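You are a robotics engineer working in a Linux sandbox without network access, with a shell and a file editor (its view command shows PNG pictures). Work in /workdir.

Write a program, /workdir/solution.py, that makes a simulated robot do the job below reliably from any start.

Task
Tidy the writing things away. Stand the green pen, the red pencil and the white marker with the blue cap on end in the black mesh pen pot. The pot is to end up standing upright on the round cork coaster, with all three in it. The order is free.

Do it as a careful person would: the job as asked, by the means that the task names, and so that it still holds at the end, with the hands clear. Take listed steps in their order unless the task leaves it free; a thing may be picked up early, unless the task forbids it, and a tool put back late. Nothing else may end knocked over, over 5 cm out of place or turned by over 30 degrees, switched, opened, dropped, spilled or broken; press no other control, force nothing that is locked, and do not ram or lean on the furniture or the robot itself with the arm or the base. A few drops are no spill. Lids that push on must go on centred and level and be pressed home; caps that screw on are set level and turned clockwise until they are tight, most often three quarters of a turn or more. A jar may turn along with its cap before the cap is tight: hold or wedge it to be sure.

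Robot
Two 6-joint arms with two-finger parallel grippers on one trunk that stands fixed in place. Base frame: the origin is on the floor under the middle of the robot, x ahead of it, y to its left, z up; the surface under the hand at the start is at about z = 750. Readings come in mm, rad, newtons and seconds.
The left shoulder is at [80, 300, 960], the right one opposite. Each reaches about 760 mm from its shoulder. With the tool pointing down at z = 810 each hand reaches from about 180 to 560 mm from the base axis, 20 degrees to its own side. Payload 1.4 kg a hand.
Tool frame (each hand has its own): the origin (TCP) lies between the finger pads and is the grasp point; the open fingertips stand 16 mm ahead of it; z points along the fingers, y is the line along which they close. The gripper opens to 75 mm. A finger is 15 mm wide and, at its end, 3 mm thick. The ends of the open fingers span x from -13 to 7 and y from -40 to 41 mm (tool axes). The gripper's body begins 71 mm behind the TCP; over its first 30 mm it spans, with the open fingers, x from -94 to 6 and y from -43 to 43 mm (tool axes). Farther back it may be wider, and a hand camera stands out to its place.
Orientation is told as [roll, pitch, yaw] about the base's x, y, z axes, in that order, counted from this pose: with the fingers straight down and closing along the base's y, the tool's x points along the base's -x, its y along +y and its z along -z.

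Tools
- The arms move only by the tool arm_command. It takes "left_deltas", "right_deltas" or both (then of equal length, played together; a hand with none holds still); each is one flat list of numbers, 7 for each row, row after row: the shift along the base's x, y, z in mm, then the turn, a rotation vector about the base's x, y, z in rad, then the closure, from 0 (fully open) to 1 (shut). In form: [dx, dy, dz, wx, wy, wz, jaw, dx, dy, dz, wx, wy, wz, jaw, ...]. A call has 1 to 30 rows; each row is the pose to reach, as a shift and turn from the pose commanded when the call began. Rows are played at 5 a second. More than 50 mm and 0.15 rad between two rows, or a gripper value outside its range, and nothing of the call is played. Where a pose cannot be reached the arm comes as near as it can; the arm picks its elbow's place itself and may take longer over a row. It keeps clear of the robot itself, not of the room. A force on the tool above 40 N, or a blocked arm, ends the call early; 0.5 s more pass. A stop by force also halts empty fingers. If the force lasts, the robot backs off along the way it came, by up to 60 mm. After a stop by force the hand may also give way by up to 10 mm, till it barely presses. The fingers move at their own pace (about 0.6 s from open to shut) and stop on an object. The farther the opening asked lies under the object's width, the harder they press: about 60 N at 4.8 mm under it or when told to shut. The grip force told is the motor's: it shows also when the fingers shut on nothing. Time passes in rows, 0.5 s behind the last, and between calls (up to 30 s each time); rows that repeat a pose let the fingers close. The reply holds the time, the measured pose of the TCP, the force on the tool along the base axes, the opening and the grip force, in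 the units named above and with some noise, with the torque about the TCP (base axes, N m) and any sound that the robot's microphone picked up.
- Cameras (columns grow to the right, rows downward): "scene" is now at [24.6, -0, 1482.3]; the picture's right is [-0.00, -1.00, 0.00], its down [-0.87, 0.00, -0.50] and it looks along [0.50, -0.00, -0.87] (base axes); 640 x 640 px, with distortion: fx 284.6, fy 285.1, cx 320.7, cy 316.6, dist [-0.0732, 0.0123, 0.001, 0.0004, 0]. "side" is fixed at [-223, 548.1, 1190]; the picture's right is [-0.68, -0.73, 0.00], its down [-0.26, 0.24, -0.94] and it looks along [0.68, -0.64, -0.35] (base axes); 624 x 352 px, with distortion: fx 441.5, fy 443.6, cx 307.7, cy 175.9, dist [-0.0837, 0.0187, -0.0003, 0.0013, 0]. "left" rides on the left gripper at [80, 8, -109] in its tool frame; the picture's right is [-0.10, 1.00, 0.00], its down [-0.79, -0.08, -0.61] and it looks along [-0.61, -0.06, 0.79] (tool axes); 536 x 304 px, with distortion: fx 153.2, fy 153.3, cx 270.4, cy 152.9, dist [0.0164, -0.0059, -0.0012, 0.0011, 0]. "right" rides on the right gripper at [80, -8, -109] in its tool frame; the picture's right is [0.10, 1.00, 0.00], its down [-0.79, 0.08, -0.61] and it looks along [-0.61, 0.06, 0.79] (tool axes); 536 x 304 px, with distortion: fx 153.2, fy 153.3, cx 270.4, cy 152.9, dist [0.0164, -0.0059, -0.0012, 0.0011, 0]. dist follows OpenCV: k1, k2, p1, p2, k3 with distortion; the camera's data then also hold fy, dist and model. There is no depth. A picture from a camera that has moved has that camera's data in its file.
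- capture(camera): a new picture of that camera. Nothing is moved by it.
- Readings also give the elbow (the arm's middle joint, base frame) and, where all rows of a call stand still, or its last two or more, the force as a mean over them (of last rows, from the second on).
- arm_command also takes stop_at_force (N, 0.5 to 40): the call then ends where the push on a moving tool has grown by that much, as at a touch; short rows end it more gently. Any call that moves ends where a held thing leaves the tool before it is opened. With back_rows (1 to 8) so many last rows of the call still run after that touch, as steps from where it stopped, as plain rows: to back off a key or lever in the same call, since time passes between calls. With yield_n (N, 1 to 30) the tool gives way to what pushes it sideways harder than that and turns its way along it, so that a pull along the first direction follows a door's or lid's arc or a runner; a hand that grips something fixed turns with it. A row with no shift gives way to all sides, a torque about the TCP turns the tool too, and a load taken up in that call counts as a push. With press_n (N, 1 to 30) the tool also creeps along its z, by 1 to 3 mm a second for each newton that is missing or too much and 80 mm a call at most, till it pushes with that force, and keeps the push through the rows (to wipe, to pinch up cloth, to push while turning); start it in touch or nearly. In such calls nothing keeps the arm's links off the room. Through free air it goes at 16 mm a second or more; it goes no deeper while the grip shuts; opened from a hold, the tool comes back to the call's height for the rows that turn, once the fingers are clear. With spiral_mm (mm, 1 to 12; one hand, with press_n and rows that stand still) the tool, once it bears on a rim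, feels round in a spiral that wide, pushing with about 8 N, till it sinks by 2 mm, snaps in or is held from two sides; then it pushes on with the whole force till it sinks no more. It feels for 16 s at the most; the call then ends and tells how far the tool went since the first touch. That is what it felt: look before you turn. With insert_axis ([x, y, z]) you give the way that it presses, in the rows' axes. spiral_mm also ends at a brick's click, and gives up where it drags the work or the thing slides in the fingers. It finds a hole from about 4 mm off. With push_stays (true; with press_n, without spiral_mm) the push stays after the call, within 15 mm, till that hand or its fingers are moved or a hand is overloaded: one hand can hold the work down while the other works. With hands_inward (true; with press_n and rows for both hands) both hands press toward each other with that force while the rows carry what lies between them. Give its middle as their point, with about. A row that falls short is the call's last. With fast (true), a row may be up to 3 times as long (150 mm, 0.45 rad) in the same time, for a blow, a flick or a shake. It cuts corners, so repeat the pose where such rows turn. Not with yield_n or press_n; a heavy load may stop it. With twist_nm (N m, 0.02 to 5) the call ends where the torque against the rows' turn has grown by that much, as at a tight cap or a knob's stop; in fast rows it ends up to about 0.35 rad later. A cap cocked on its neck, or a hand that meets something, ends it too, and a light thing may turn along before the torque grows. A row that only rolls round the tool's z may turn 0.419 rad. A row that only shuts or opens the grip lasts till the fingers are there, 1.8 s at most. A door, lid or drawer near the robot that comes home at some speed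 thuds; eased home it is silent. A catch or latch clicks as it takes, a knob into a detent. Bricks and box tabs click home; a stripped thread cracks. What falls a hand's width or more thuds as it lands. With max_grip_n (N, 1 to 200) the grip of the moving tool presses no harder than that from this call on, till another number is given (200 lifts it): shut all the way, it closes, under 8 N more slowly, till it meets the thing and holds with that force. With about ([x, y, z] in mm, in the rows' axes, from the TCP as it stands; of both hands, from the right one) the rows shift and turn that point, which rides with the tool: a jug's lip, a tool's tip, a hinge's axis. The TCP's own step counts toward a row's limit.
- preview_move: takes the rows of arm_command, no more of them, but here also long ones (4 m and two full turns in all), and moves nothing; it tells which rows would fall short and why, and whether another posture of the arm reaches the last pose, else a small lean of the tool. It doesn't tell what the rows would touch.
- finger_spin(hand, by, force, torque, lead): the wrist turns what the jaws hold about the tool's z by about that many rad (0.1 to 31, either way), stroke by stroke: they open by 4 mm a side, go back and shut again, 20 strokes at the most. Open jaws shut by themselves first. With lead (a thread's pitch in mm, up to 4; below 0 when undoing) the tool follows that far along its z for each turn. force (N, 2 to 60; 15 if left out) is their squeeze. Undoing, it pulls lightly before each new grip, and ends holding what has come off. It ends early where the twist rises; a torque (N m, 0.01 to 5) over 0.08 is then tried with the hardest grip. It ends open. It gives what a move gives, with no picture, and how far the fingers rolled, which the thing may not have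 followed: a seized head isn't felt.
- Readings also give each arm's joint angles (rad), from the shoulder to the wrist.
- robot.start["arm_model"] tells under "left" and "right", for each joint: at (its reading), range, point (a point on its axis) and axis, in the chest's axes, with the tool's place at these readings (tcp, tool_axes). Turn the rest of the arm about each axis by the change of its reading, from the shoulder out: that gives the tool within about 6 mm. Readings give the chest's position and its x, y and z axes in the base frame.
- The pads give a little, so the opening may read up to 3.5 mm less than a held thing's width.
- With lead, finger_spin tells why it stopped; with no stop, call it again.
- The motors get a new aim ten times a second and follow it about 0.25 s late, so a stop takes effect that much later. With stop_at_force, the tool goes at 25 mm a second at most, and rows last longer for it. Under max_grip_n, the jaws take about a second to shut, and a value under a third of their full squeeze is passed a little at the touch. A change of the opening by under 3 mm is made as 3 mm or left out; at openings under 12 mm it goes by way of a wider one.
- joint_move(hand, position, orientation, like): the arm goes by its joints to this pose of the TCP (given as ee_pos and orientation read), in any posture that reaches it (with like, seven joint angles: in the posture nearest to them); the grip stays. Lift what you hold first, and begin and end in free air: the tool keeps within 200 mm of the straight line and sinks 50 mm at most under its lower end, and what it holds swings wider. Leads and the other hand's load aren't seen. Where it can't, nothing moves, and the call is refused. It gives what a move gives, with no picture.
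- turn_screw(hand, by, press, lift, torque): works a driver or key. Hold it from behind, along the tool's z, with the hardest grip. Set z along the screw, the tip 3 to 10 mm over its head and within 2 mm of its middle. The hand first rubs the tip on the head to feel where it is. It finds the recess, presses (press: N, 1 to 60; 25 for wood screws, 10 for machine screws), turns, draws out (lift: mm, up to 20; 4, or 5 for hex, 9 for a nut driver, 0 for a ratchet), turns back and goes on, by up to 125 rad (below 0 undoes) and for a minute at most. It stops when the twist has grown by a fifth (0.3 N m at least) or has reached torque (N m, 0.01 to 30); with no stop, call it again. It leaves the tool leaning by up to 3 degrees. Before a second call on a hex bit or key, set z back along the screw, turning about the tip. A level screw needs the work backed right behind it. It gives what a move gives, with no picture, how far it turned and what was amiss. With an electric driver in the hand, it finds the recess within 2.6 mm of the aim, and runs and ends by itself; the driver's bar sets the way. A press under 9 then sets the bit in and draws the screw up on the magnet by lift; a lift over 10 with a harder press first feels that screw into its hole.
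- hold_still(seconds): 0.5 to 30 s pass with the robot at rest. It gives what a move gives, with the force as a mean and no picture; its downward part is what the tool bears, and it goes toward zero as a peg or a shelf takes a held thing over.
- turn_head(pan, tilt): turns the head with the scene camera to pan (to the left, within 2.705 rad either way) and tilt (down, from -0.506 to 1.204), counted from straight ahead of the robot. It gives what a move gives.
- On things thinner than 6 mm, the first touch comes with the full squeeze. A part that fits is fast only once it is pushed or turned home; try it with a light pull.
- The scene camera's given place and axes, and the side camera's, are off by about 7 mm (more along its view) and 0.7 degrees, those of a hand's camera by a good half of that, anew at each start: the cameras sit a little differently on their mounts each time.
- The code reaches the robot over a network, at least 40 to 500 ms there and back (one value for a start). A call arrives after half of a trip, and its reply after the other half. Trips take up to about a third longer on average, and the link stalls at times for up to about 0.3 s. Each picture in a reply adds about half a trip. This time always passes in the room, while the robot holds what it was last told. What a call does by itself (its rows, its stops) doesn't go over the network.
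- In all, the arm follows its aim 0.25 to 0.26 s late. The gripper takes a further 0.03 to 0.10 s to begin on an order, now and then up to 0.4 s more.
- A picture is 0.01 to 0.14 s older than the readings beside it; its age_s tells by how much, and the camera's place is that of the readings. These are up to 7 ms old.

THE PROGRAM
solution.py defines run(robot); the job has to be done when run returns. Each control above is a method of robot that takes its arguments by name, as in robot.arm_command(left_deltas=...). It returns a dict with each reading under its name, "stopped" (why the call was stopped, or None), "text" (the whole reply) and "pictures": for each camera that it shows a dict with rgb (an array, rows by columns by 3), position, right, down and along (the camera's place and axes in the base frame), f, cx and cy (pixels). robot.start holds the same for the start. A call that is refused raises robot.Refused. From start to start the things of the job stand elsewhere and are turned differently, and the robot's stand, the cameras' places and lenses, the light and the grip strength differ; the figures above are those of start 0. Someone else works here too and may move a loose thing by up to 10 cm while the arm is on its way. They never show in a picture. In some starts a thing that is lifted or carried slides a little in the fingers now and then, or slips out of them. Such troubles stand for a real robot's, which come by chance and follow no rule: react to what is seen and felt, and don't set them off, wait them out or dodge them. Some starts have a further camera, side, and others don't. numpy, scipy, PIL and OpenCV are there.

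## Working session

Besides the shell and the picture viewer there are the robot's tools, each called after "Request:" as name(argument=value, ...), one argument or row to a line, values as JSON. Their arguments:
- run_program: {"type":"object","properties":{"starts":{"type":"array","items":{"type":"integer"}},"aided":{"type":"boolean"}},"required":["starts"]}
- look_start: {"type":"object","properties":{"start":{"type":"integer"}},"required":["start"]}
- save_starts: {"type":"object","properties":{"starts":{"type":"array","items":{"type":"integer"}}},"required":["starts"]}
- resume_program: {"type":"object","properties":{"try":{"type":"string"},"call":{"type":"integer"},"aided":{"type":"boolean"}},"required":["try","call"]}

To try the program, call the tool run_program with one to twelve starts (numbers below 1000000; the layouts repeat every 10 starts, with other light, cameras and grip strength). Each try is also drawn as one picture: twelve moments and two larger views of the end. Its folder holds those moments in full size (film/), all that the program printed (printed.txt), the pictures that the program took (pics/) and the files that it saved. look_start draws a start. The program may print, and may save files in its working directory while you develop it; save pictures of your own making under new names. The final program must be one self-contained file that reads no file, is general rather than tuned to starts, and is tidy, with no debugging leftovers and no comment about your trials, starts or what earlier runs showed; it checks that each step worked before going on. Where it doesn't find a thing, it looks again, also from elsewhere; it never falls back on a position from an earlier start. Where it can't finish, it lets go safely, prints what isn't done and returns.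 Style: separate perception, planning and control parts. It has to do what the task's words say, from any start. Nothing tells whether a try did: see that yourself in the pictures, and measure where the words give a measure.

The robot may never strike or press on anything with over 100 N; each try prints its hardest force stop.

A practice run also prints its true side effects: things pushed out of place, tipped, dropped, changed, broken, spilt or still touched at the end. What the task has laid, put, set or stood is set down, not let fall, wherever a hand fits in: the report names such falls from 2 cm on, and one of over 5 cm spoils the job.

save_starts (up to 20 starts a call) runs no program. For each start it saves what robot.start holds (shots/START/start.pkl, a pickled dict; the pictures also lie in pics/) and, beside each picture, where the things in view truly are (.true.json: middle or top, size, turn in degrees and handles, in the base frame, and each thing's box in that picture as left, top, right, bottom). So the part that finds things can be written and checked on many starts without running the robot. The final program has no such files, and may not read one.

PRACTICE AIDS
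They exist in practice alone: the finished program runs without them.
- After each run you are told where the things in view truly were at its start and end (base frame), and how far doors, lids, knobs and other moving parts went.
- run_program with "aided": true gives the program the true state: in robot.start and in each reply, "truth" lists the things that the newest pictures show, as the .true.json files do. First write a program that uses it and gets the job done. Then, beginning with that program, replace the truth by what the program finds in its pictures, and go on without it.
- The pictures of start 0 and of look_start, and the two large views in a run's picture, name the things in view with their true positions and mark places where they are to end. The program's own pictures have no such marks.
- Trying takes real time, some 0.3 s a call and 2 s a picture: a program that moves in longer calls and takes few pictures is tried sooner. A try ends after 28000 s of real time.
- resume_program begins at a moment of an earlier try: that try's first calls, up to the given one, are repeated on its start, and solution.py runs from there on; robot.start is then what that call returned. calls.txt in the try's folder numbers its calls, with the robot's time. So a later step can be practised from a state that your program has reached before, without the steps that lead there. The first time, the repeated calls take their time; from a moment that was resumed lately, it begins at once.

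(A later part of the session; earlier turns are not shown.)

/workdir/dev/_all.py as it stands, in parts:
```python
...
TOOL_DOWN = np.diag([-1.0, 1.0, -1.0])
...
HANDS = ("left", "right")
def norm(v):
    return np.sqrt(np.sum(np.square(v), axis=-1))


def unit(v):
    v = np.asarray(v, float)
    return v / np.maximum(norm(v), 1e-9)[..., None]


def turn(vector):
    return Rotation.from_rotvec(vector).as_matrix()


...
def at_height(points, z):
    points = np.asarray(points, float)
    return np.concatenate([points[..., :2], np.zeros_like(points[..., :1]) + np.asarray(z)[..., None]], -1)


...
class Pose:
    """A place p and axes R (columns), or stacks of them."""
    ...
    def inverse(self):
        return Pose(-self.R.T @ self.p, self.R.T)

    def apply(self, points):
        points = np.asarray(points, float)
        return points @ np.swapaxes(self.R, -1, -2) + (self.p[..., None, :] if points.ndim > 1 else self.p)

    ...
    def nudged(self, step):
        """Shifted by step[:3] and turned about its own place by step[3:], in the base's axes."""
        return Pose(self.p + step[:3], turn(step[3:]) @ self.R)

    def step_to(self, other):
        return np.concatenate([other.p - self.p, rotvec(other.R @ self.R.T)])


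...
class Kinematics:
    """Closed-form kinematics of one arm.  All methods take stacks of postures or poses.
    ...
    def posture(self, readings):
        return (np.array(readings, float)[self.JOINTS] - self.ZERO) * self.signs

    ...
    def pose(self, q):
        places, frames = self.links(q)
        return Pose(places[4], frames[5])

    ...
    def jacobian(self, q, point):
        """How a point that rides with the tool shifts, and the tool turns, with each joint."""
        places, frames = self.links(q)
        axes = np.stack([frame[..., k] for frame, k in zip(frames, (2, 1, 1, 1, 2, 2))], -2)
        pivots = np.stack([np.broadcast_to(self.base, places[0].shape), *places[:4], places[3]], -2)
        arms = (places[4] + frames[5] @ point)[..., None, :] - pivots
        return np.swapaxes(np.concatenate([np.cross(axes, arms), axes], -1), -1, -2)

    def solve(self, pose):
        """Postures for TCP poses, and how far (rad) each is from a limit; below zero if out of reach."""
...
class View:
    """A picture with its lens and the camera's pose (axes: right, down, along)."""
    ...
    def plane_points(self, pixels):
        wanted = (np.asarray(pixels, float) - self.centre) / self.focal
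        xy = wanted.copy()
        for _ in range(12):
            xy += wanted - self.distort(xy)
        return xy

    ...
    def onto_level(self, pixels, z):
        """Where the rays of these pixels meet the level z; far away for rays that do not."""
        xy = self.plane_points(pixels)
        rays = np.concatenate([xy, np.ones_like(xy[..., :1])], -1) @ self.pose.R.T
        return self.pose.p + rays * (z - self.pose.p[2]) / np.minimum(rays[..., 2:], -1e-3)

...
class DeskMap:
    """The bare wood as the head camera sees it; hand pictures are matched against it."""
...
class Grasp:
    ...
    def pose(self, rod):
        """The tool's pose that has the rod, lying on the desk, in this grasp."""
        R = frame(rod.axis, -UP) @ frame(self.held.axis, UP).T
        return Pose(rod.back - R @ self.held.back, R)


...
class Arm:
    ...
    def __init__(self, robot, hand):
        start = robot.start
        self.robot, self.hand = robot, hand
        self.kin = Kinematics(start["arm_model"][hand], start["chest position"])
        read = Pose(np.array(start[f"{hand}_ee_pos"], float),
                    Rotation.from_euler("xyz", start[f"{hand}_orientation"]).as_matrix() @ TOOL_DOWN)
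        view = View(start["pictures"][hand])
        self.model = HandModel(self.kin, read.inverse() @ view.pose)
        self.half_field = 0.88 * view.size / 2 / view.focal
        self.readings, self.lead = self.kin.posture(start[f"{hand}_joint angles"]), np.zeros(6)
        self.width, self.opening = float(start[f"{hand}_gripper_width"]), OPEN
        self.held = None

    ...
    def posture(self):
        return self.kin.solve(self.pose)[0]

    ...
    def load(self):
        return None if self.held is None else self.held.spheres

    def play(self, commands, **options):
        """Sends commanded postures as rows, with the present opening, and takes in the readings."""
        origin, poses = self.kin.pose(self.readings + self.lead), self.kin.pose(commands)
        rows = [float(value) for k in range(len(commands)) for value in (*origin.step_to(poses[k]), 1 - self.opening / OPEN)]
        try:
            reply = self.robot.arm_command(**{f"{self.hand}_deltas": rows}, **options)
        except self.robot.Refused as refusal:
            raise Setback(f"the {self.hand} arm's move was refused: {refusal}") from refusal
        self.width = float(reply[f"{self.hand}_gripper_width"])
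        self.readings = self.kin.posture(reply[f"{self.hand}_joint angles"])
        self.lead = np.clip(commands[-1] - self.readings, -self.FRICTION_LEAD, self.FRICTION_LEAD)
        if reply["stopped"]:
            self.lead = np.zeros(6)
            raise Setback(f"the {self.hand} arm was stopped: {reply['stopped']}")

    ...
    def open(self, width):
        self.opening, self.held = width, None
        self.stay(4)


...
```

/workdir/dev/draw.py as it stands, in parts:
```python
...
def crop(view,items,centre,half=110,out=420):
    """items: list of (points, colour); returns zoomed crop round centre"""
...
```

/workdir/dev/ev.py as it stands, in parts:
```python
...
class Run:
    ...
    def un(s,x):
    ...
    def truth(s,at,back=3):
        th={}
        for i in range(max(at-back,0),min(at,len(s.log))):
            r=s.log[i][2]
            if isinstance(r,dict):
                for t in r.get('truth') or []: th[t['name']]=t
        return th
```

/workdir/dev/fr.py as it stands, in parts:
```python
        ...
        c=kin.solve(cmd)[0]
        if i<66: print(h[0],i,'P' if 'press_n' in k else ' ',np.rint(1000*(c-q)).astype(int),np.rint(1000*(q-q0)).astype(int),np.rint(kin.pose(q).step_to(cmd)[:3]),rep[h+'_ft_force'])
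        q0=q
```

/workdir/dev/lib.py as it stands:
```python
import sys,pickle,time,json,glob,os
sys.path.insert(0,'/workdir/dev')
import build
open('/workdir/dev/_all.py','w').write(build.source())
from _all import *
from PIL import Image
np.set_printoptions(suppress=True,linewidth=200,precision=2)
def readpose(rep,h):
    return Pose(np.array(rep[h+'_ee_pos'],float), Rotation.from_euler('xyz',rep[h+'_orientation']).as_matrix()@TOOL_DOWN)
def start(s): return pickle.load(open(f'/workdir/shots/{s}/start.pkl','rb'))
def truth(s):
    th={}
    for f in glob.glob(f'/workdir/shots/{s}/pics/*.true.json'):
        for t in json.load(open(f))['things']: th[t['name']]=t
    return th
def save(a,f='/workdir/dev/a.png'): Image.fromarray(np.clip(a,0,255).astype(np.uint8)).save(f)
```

```bash
cd /workdir/dev && cat > stiff.py <<'EOF'
from ev import *
from scipy.optimize import least_squares
D=[]
for ri,n in enumerate(sys.argv[1:]):
    r=Run(n);st=r.log[0][2]
    for h in HANDS:
        kin=Kinematics(st['arm_model'][h],st['chest position'])
        rd=lambda rep:Pose(np.array(rep[h+'_ee_pos'],float),Rotation.from_euler('xyz',rep[h+'_orientation']).as_matrix()@TOOL_DOWN)
        prev=None
        for nm,k,rep in r.log[1:]:
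            if nm!='arm_command' or h+'_deltas' not in k or isinstance(rep,str): continue
            q=kin.posture(rep[h+'_joint angles']);J=kin.jacobian(q,np.zeros(3))
            w=np.r_[rep.get(h+'_mean force',rep[h+'_ft_force']),1000*np.array(rep[h+'_torque'])]
            cur=(q,J,-J.T@w/1000)
            if prev is not None and 'press_n' not in k and not rep['stopped']:
                D.append((prev,cur,np.array(k[h+'_deltas'][-7:-1]),kin,len(k[h+'_deltas'])//7,ri))
            prev=cur
print(len(D))
def res(c):
    out=[]
    for p,q,st,kin,_,_ in D:
        a=kin.pose(p[0]+c[:6]*p[2]/1000+c[6:]/1000).nudged(st);b=kin.pose(q[0]+c[:6]*q[2]/1000+c[6:]/1000)
        out.append(a.step_to(b)*np.repeat([1,200],3))
    return np.array(out)
D=D[::2]
s=least_squares(lambda c:res(np.r_[c,np.zeros(6)]).ravel(),np.ones(6)*4,loss='soft_l1');c=np.r_[s.x,np.zeros(6)];print(s.x);R=res(c);print(np.percentile(np.abs(R),[50,90,99],axis=0));print(np.percentile(np.abs(res(c*0)),[50,90,99],axis=0))
T=np.array([d[1][2] for d in D]);print(np.percentile(T*s.x,[2,10,50,90,98],axis=0))
EOF
python3 stiff.py 7_4 7_6 7_7 7_8 7_9 7_10 8_11 8_12 8_13 8_14 8_15 8_16 8_17 8_18
```

```text
1103
[-0.42 11.86 -2.71  1.14 13.56 12.78]
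[[ 1.76  1.08  2.09  0.99  1.07  0.59]
 [ 4.92  3.57  7.35  3.06  3.48  2.04]
 [ 6.91  5.54 17.64  5.11  6.3   3.41]]
[[ 1.58  1.15  2.92  1.07  1.25  0.64]
 [ 4.72  3.62 10.49  3.4   4.33  2.3 ]
 [ 7.72  6.33 23.54  5.46  7.66  3.88]]
[[ -0.46 -23.67  -6.41  -2.53  -5.31  -4.04]
 [ -0.2  -12.47  -3.65  -1.33  -3.01  -2.09]
 [  0.     0.91  -0.23   0.03  -0.11  -0.12]
 [  0.2    9.13   4.81   1.     2.88   1.51]
 [  0.37  17.8    7.86   2.32   4.74   3.78]]
```

```bash
cd /workdir/dev && cat > land.py <<'EOF'
from ev import *
rows=[]
for n in sys.argv[1:]:
    r=Run(n);ev=r.ev
    for i,e in enumerate(ev):
        if e['name']!='carry_pot': continue
        sub=[x for x in ev[i+1:] if x['at']<e.get('end',1e9)]
        fc=[x for x in sub if x['name']=='find_carried_pot'][-1];found=fc['result']
        sl=[x for x in sub if x['name']=='slide' and x['at']>=fc['at']][0];a0=r.un(sl['args'])[0]['pose']
        td=[x for x in sub if x['name']=='touch_down'][-1];a1=r.un(td['after'])[0]['pose']
        co=[x for x in sub if x['name']=='find_coaster'][-1]['result']
        rs=[x for x in ev[i+1:] if x['name']=='read_scene'][0];sc=r.un(rs['result'])
        pred=a1.apply(a0.inverse().apply(found[:3]))
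        th=r.truth(rs['at'],5);true=np.array(th['pen pot']['centre'])-th['coaster']['centre']
        out=unit(at_height(a1.p-pred,0))[:2]
        rows.append([*(sc.pot-sc.coaster-(pred-co))[:2],*(98*found[3:]),*(true[:2]-(pred-co)[:2])])
        print(n,'lean',98*found[3:],'lean·out',round(98*found[3:]@out,1),'aim err',(found[:3]-co)[:2],'setdown drift',(pred-found[:3])[:2],'| seen',(sc.pot-sc.coaster)[:2],'true',true[:2])
R=np.array(rows);L=R[:,2:4].ravel()
for Y in (R[:,:2].ravel(),R[:,4:].ravel()):
    k=L@Y/(L@L);print(k,Y.std(),(Y-k*L).std())
EOF
python3 land.py 6_0 6_1 6_2 6_3 7_4 7_6 7_7 7_8 7_9 7_10 8_11 8_12 8_13 8_14 8_15 8_16 8_17 8_18
```

```text
6_0 lean [-3.17  0.52] lean·out 2.9 aim err [-0.36 -0.19] setdown drift [ 5.73 -6.89] | seen [ 3.36 -2.19] true [ 3. -3.]
6_1 lean [-2.19 -2.94] lean·out 3.3 aim err [-1.57 -1.55] setdown drift [ 3.85 -4.77] | seen [-2.03 -4.13] true [-3. -5.]Traceback (most recent call last):
  File "/workdir/dev/land.py", line 16, in <module>
    rows.append([*(sc.pot-sc.coaster-(pred-co))[:2],*(98*found[3:]),*(true[:2]-(pred-co)[:2])])
                                      ~~~~^~~
TypeError: unsupported operand type(s) for -: 'float' and 'NoneType'
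```

```bash
cd /workdir/dev && python3 land.py 7_4 7_6 7_7 7_8 7_9 7_10 8_11 8_12 8_13 8_14 8_15 8_16 8_17 8_18
```

```text
7_4 lean [-6.4   0.87] lean·out 6.5 aim err [-2.16 -0.52] setdown drift [ 2.42 -0.22] | seen [-4.9  -2.03] true [-6. -1.]
7_4 lean [1.52 6.65] lean·out 6.7 aim err [ 1.23 -0.93] setdown drift [3.2  3.08] | seen [3.14 3.77] true [4. 6.]
7_6 lean [-4.56  4.86] lean·out 6.5 aim err [-1.72 -0.64] setdown drift [ 3.11 -1.47] | seen [-1.45  0.2 ] true [-3.  2.]
7_7 lean [ 5.23 -3.7 ] lean·out 6.3 aim err [ 1.35 -0.29] setdown drift [4.14 0.36] | seen [ 7.95 -2.39] true [ 8. -1.]
7_7 lean [-6.3   3.31] lean·out 7.1 aim err [0.65 0.99] setdown drift [4.17 2.58] | seen [-1.83  1.73] true [-2.  5.]
7_8 lean [-3.54  3.43] lean·out 4.8 aim err [-0.67  0.25] setdown drift [3.23 4.16] | seen [-2.    2.47] true [-1.  4.]
7_9 lean [-2.    2.37] lean·out 2.9 aim err [ 0.55 -1.88] setdown drift [2.84 3.01] | seen [-1.35  1.97] true [-2.  2.]
7_10 lean [-2.85  0.62] lean·out 0.6 aim err [-0.85  0.02] setdown drift [ 4.72 -5.03] | seen [2.  0.9] true [3. 2.]
8_11 lean [-6.22 -0.08] lean·out 5.9 aim err [1.93 1.16] setdown drift [ 1.15 -2.04] | seen [ 0.35 -0.62] true [0. 1.]
8_12 lean [-3.16  0.58] lean·out 3.1 aim err [-1.79  1.51] setdown drift [3.15 0.04] | seen [-1.49  0.1 ] true [-3.  1.]
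8_13 lean [-5.36  5.15] lean·out 7.0 aim err [ 0.86 -2.18] setdown drift [ 3.68 -1.79] | seen [ 2.36 -0.98] true [ 3. -2.]
8_14 lean [-2.95  3.03] lean·out 4.2 aim err [2.46 0.17] setdown drift [3.2  1.38] | seen [1.61 1.9 ] true [2. 4.]
8_15 lean [-6.29 -7.42] lean·out 8.1 aim err [-2.12 -0.42] setdown drift [ 2.08 -0.61] | seen [-7.87 -5.76] true [-6. -4.]
8_15 lean [1.87 5.33] lean·out 5.6 aim err [-0.45 -0.45] setdown drift [1.77 2.  ] | seen [0.92 1.07] true [3. 2.]
8_16 lean [-2.78  2.51] lean·out 3.3 aim err [-0.66 -0.89] setdown drift [4.14 1.1 ] | seen [0.75 0.08] true [-2.  1.]
8_17 lean [0.39 4.16] lean·out 4.1 aim err [ 0.98 -0.48] setdown drift [ 2.09 -2.48] | seen [0.6  2.87] true [1. 4.]
8_18 lean [-4.28  2.16] lean·out 4.7 aim err [-0.36  1.5 ] setdown drift [4.12 1.45] | seen [-3.32  2.56] true [-5.  4.]
0.6298170219350305 3.1786454630729812 2.0404619585217207
0.7364584943797324 3.7474976781095926 2.324704980428028
```

```bash
cd /workdir/dev && ls ../shots/3 ../shots/3/pics && python3 - <<'EOF'
from PIL import Image
import glob,json
ims=[Image.open(f'../shots/{s}/pics/000_scene.png').crop((0,0,640,420)) for s in (3,5,2,4)]
W=Image.new('RGB',(1280,840))
for i,im in enumerate(ims): W.paste(im,((i%2)*640,(i//2)*420))
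W.save('a.png')
import pickle
for s in range(10):
    st=pickle.load(open(f'../shots/{s}/start.pkl','rb'));print(s,st['head pan, tilt'],st['left_ee_pos'],st['right_ee_pos'],list(st['pictures']))
EOF
```

```text
../shots/3:
pics
start.pkl

../shots/3/pics:
000_left.json
000_left.png
000_left.true.json
000_right.json
000_right.png
000_right.true.json
000_scene.json
000_scene.png
000_scene.true.json
000_side.json
000_side.png
000_side.true.json
0 [0.0, 1.049] [399.0, 302.9, 886.0] [396.3, -299.6, 884.5] ['scene', 'right', 'left', 'side']
1 [0.082, 1.075] [397.6, 299.2, 885.5] [399.6, -301.1, 884.9] ['scene', 'right', 'left', 'side']
2 [0.19, 1.035] [397.2, 303.1, 885.3] [397.6, -299.5, 884.6] ['scene', 'right', 'left', 'side']
3 [0.019, 1.134] [399.5, 302.3, 885.2] [397.8, -299.7, 884.3] ['scene', 'right', 'left', 'side']
4 [-0.209, 1.005] [398.2, 300.2, 885.6] [398.1, -299.6, 884.9] ['scene', 'right', 'left', 'side']
5 [-0.016, 1.042] [398.1, 298.8, 884.8] [397.3, -299.7, 884.4] ['scene', 'right', 'left', 'side']
6 [-0.024, 1.061] [398.4, 299.8, 884.8] [397.9, -300.8, 884.6] ['scene', 'right', 'left', 'side']
7 [0.038, 1.201] [397.9, 301.3, 885.6] [396.9, -299.6, 884.7] ['scene', 'right', 'left', 'side']
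8 [0.316, 1.122] [396.6, 297.5, 885.4] [398.0, -300.3, 884.5] ['scene', 'right', 'left', 'side']
9 [-0.024, 1.08] [397.9, 301.0, 885.5] [396.6, -300.4, 884.6] ['scene', 'right', 'left', 'side']
```

View /workdir/dev/a.png

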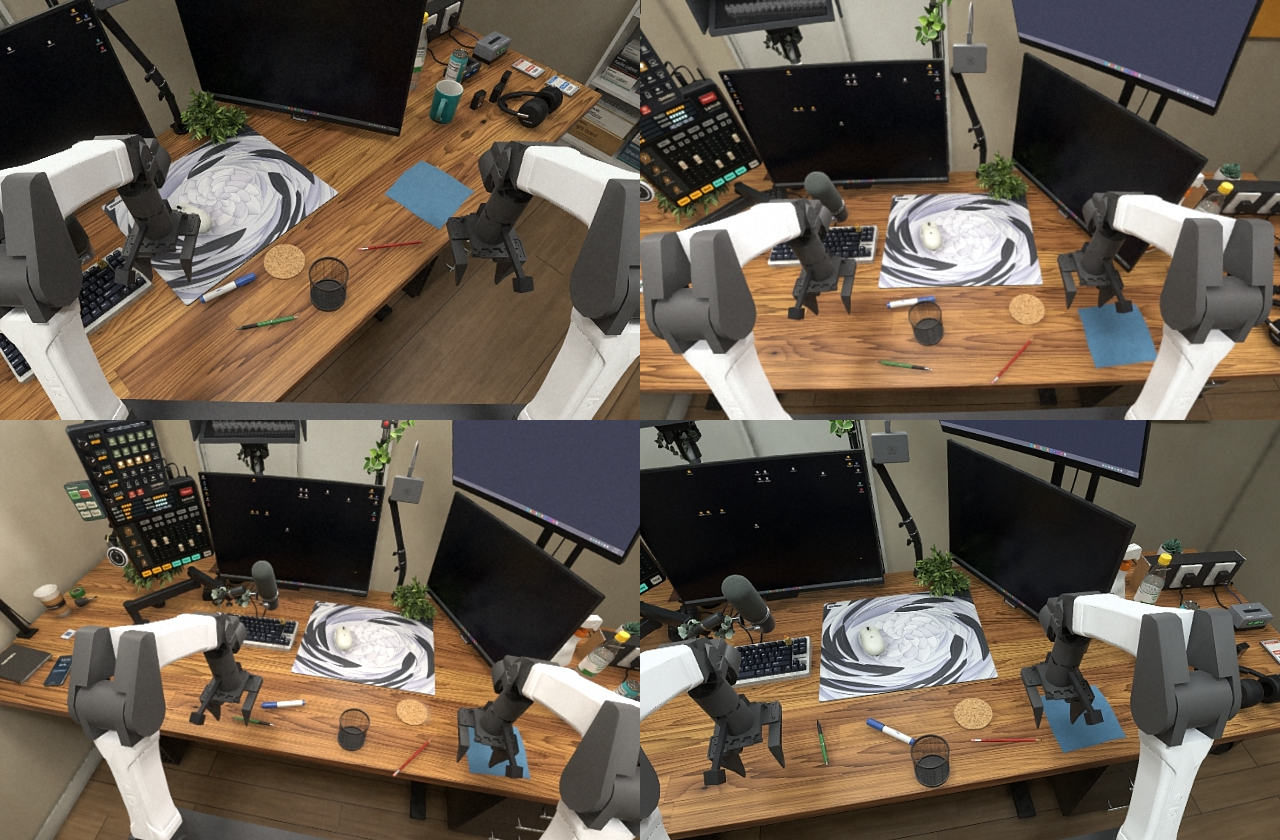

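```bash
cd /workdir/dev && cat > tri.py <<'EOF'
from draw import *
import json
def cam(s):
    st=pickle.load(open(f'../shots/{s}/start.pkl','rb'));v=View(st['pictures']['scene'])
    key={0:(719,329),1:(669,329),2:(819,279),3:(453,423),4:(769,279),5:(669,279)}[s];yaw=np.radians(45 if s==3 else 0)
    R=turn([0,0,-yaw]);T=Pose(np.array([669,329,0.])-R@np.array([*key,0.]),R)
    d=DeskMap(v);print(s,'edge',T.apply(d.edge_point)@T.R@d.inward,T.R@d.inward,'robot',T.p)
    return v,T
C={s:cam(s) for s in range(6)}
def tri(obs):
    A=np.zeros((3,3));b=np.zeros(3)
    for s,px in obs.items():
        v,T=C[s];p=T@v.pose;d=unit(p.R@np.r_[v.plane_points(np.array(px,float)),1]);M=np.eye(3)-np.outer(d,d);A+=M;b+=M@p.p
    return np.linalg.solve(A,b)
print('low corner',tri({3:(400,133),5:(490,268)}))
print('top corner',tri({5:(567,158),2:(603,175),4:(493,103)}))
v,T=C[3]
for nm,px in dict(mug=(445,122),phones=(530,124),padfl=(185,302),padfr=(337,190),mouse=(200,232)).items(): print(nm,T.apply(v.onto_level(np.array([px],float),750)))
v,T=C[2]
for nm,px in dict(phone=(55,265),book=(20,260),cup=(55,195)).items(): print(nm,T.apply(v.onto_level(np.array([px],float),750)))
EOF
python3 tri.py
```

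```text
0 edge 252.0 [1. 0. 0.] robot [-50.   0.   0.]
1 edge 251.0 [1. 0. 0.] robot [0. 0. 0.]
2 edge 233.0 [1. 0. 0.] robot [-150.   50.    0.]
3 edge 240.67897241631675 [1.   0.02 0.  ] robot [ 49.57 350.21   0.  ]
4 edge 258.1426101624967 [ 1.   -0.02  0.  ] robot [-100.   50.    0.]
5 edge 257.87262032186425 [1.   0.02 0.  ] robot [ 0. 50.  0.]
low corner [ 569.1  -454.78  788.54]
top corner [ 694.85 -554.72 1074.97]
mug [[ 514.43 -621.46  750.  ]]
phones [[ 330.85 -818.    750.  ]]
padfl [[546.31 299.17 750.  ]]
padfr [[ 543.06 -184.12  750.  ]]
mouse [[683.81 158.88 750.  ]]
phone [[ 332.92 1118.07  750.  ]]
book [[ 330.77 1278.77  750.  ]]
cup [[ 689.47 1406.24  750.  ]]
```

```bash
cd /workdir/dev && cat t18.py lib.py build.py ed.py; head -30 draw.py; cat _all.py | head -5
```

```text
from draw import *
for s in map(int,sys.argv[1:]) if len(sys.argv)>1 else range(10):
    st=start(s);vs=calviews(s);dm=DeskMap(vs[0]);t=time.time();sc=read_scene(vs,dm,Scene());print(s,'read %.1f'%(time.time()-t),len(sc.lying),len(sc.potted))
    K={h:Kinematics(st['arm_model'][h],st['chest position']) for h in HANDS};M={h:readpose(st,h).inverse()@View(st['pictures'][h]).pose for h in HANDS}
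    park={h:K[h].solve(parking_pose(h))[0] for h in HANDS};oth=dict(zip(HANDS,HANDS[::-1]))
    sp=lambda h,without=():Space(K[h],dm,sc.obstacles(without),K[oth[h]].spheres(park[oth[h]],75))
    print('  park',[(sp(h).clearance(park[h][None],75).round().item(),K[h].solve(parking_pose(h))[1].round(2).item(),sp(h).route(K[h].solve(readpose(st,h))[0],park[h],75) is not None) for h in HANDS])
    for k in KINDS:
        rod=sc.lying[k];t=time.time();S={h:sp(h,[k]) for h in HANDS};p=plan_potting(S,sc,rod,[])
        if p is None: print('  ',k.name,'NONE');continue
        g,ins=p;h=g.hand;t1=time.time();ins=plan_insertion(S[h],sc,g.held,ins);t2=time.time()
        qp=K[h].solve(hovering(K[h],g.pose(rod),40))[0];qh,qs=K[h].solve(ins.hover)[0],K[h].solve(ins.seated)[0]
        W=np.concatenate([K[h].spheres(q,30) for q in (qp,qh,qs)]);o=oth[h]
        tg=np.concatenate([sc.pot+circle(38,6)+z*UP for z in(5,92)]+[g.held.moved(ins.hover).at(np.linspace(20,k.length-20,8))])
        L=plan_lookout(Space(K[o],dm,sc.obstacles(),W),M[o],np.array([1.55,.88]),tg,K[h].spheres(qh,20),park[o]);t3=time.time()
        S2=Space(K[h],dm,sc.obstacles([k]),K[o].spheres(L[0],75)) if len(L) else S[h]
        r=S2.route(qp,qh,20,g.held.spheres);t4=time.time()
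        print('  ',k.name,h,'st %.0f ax'%(-g.held.back@g.held.axis),g.held.axis,g.width,'ins',ins.params,'m %.1f'%ins.merit,'q',qs,'look',len(L),(K[o].pose(L[0])@M[o]).p.round() if len(L) else None,r is not None,'t %.1f %.1f %.1f %.1f'%(t1-t,t2-t1,t3-t2,t4-t3))
        r=g.held.moved(ins.seated);ends=sorted(r.ends,key=lambda e:e[2]);d=unit(at_height(ends[1]-ends[0],0));f=ends[0]
        if norm((f-sc.pot)[:2])<30: f=f-d*8
        d=unit(d+0.02*(sc.pot-f)*[1,1,0]);m=sc.pot+d*(36.5-k.radius)+98*UP
        sc.potted[k]=Rod(k,f,unit(m-f));del sc.lying[k]
    t=time.time()
    for h in HANDS:
        c=plan_carry(h,sp(h),sp(h,['pot']),sc,sc.coaster);print('   carry',h,c and (c.grip.p.round(),c.grip.R[:,2],round(c.twist,1),round(c.merit,1)),'t %.1f'%(time.time()-t))
import sys,pickle,time,json,glob,os
sys.path.insert(0,'/workdir/dev')
import build
open('/workdir/dev/_all.py','w').write(build.source())
from _all import *
from PIL import Image
np.set_printoptions(suppress=True,linewidth=200,precision=2)
def readpose(rep,h):
    return Pose(np.array(rep[h+'_ee_pos'],float), Rotation.from_euler('xyz',rep[h+'_orientation']).as_matrix()@TOOL_DOWN)
def start(s): return pickle.load(open(f'/workdir/shots/{s}/start.pkl','rb'))
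def truth(s):
    th={}
    for f in glob.glob(f'/workdir/shots/{s}/pics/*.true.json'):
        for t in json.load(open(f))['things']: th[t['name']]=t
    return th
def save(a,f='/workdir/dev/a.png'): Image.fromarray(np.clip(a,0,255).astype(np.uint8)).save(f)
import glob,sys
def source(extra=None,upto='z'):
    s=''.join(open(f).read() for f in sorted(glob.glob('/workdir/src/*.py')) if f.split('/')[-1][0]<=upto)
    if extra: s+='\n\n'+open(extra).read()
    return s
if __name__=='__main__':
    open('/workdir/solution.py','w').write(source(sys.argv[1] if len(sys.argv)>1 else None))
def sub(f,a,b):
    f='/workdir/src/'+f if '/' not in f else f
    s=open(f).read(); assert s.count(a)==1,(f,a,s.count(a)); open(f,'w').write(s.replace(a,b))
def between(f,a,b,new):
    f='/workdir/src/'+f
    s=open(f).read(); assert s.count(a)==1,(f,a,s.count(a)); i=s.index(a); j=s.index(b,i+1) if b else len(s)
    open(f,'w').write(s[:i]+new+s[j:])
from lib import *
def crop(view,items,centre,half=110,out=420):
    """items: list of (points, colour); returns zoomed crop round centre"""
    c=view.project(centre);r=float(np.clip(half/view.pixel_size(centre),25,150));k=out/(2*r)
    M=np.array([[k,0,-(c[0]-r)*k],[0,k,-(c[1]-r)*k]])
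    im=cv2.warpAffine(np.clip(view.rgb*1.15,0,255),M,(out,out),flags=cv2.INTER_CUBIC).clip(0,255).astype(np.uint8)
    for P,col in items:
        for p in view.project(np.reshape(P,(-1,3))):
            if p[0]>-1e3: cv2.circle(im,tuple(np.rint((M@[*p,1])*8).astype(int)),10,col,-1,cv2.LINE_AA,3)
    return im
def pot_items(p): return [(p+circle(40,24),(255,255,0)),(p+circle(38.5,24)+96*UP,(0,255,255))]
def rod_items(r,col=(255,0,255)): return [(r.at(sorted({0,r.kind.length}|{b[k] for b in r.kind.bands for k in(1,2)})),col)]
def coaster_items(c): return [(c+circle(50,24),(0,0,255))]
def grid(ims,cols):
    ims=ims+[ims[0]*0]*(-len(ims)%cols)
    return np.vstack([np.hstack(ims[i:i+cols]) for i in range(0,len(ims),cols)])
def calviews(s,D=[]):
    if not D: D+=pickle.load(open('/workdir/dev/cal.pkl','rb'))
    st=start(s);out=[]
    for c in ('scene','left','right'):
        v=View(st['pictures'][c]);v.pose=Pose(*D[s]['poses'][c]);v.free_depth=D[s]['free'][c];out.append(v)
    return out
"""Stand a pen, a pencil and a marker in the mesh pot, and the pot on the coaster.

Parts: geometry, the things of the job, perception (pictures to places), planning
(places to paths), control (paths to calls) and the job.  Units: mm, rad, newtons.
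```

```bash
cd /workdir/dev && cat > fixstat.py <<'EOF'
from ev import *
for n in sys.argv[1:]:
    r=Run(n);m=[];bad=[];big=[]
    for e in r.ev:
        if e['name']=='locate':
            res=r.un(e['result'])
            if res is None: bad.append(e['at']);continue
            m.append(res.match);d=r.un(e['args'][2]).step_to(res.pose)
            if e['at']>14 and (norm(d[:3])>9 or norm(d[3:])>0.045): big.append((e['at'],round(norm(d[:3])),round(np.degrees(norm(d[3:])),1),round(res.match,2)))
    nones={}
    for e in r.ev:
        if e['name'] in('find_held','find_carried_pot','find_pot','plan_insertion','route') and 'result' in e and e['result'] is None and e['name']!='plan_insertion': nones.setdefault(e['name'],[]).append(e['at'])
    print(n,len(m),np.percentile(m,[0,10,50]),'none',bad,'big',big,nones,'shifts',[len(r.models[h][2]) for h in HANDS])
EOF
python3 fixstat.py 7_4 7_6 7_7 7_8 7_9 7_10 8_11 8_12 8_13 8_14 8_15 8_16 8_17 8_18; for k in find_held find_potted find_lying; do THR=7 python3 redo.py $k 8_11 8_12 8_13 8_14 8_15 8_16 8_17 8_18; done
```

```text
7_4 48 [0.7  0.74 0.86] none [] big [(112, 15, np.float64(1.4), 0.7)] {} shifts [7, 7]
7_6 43 [0.61 0.78 0.81] none [] big [] {} shifts [7, 7]
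7_7 44 [0.74 0.8  0.84] none [] big [] {} shifts [7, 7]
7_8 35 [0.75 0.78 0.85] none [] big [] {} shifts [7, 7]
7_9 38 [0.83 0.84 0.87] none [] big [] {} shifts [6, 7]
7_10 41 [0.79 0.8  0.84] none [] big [] {} shifts [7, 7]
8_11 34 [0.78 0.81 0.86] none [] big [] {} shifts [7, 7]
8_12 40 [0.75 0.76 0.83] none [] big [] {} shifts [7, 7]
8_13 42 [0.82 0.83 0.89] none [] big [] {'find_held': [68]} shifts [7, 6]
8_14 38 [0.77 0.79 0.83] none [] big [] {} shifts [7, 7]
8_15 54 [0.65 0.78 0.83] none [] big [] {} shifts [7, 7]
8_16 39 [0.61 0.73 0.79] none [] big [] {} shifts [7, 7]
8_17 38 [0.82 0.84 0.89] none [] big [] {} shifts [7, 7]
8_18 38 [0.72 0.83 0.86] none [] big [] {} shifts [7, 7]
8_13 68 pen rs should False None
52 cases; missed 1 false 0 err med/90/max [2.06 3.36 4.42]
8_12 113 pen ls should False None
8_14 140 pen lrs should False None
8_16 137 pen lrs should False None
8_16 141 pen lrsl should False None
8_16 147 pen lrslr should [1 8 3] (37, array([ 0.01,  1.61,  0.03, 27.66, 43.48]), array([51.36, 47.75, 23.62, 48.4 , 75.76]))
8_18 87 marker ls should False None
252 cases; missed 5 false 0 err med/90/max [1.83 3.36 8.81]
8_12 41 marker lrs FALSE [36 2 -61] (36, array([ 5.59,  0.33, 42.74]), array([17.57,  7.69, 44.26]))
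8_12 75 marker lrs FALSE [37 3 -60] (34, array([ 5.04,  0.65, 42.31]), array([18.08,  7.62, 44.01]))
8_12 75 pen lrs FALSE [47 -5 -68] (28, array([ 0.  ,  0.  , 61.37]), array([54.47, 12.61, 62.61]))
8_12 95 marker lrs FALSE [37 4 -60] (33, array([ 5.68,  0.3 , 42.49]), array([22.34,  7.63, 44.09]))
8_12 95 pen lrs FALSE [48 -4 -68] (28, array([ 0.  ,  0.  , 61.41]), array([54.25, 10.23, 62.62]))
8_12 123 marker lrs FALSE [37 2 -60] (32, array([ 5.7 ,  0.  , 42.23]), array([11.86,  7.63, 44.06]))
8_12 123 pen lrs FALSE [51 -6 -68] (29, array([ 0.  ,  0.  , 61.75]), array([51.21,  4.31, 62.5 ]))
8_12 123 pencil lrs FALSE [83 10 -72] (42, array([  0.19,   0.  , 110.53]), array([ 70.28,  45.29, 110.53]))
8_16 137 marker lrs FALSE [41 -7 -62] (31, array([ 5.94, 10.14, 39.  ]), array([23.26, 52.39, 45.74]))
199 cases; missed 0 false 9 err med/90/max [2.11 3.82 5.35]
```

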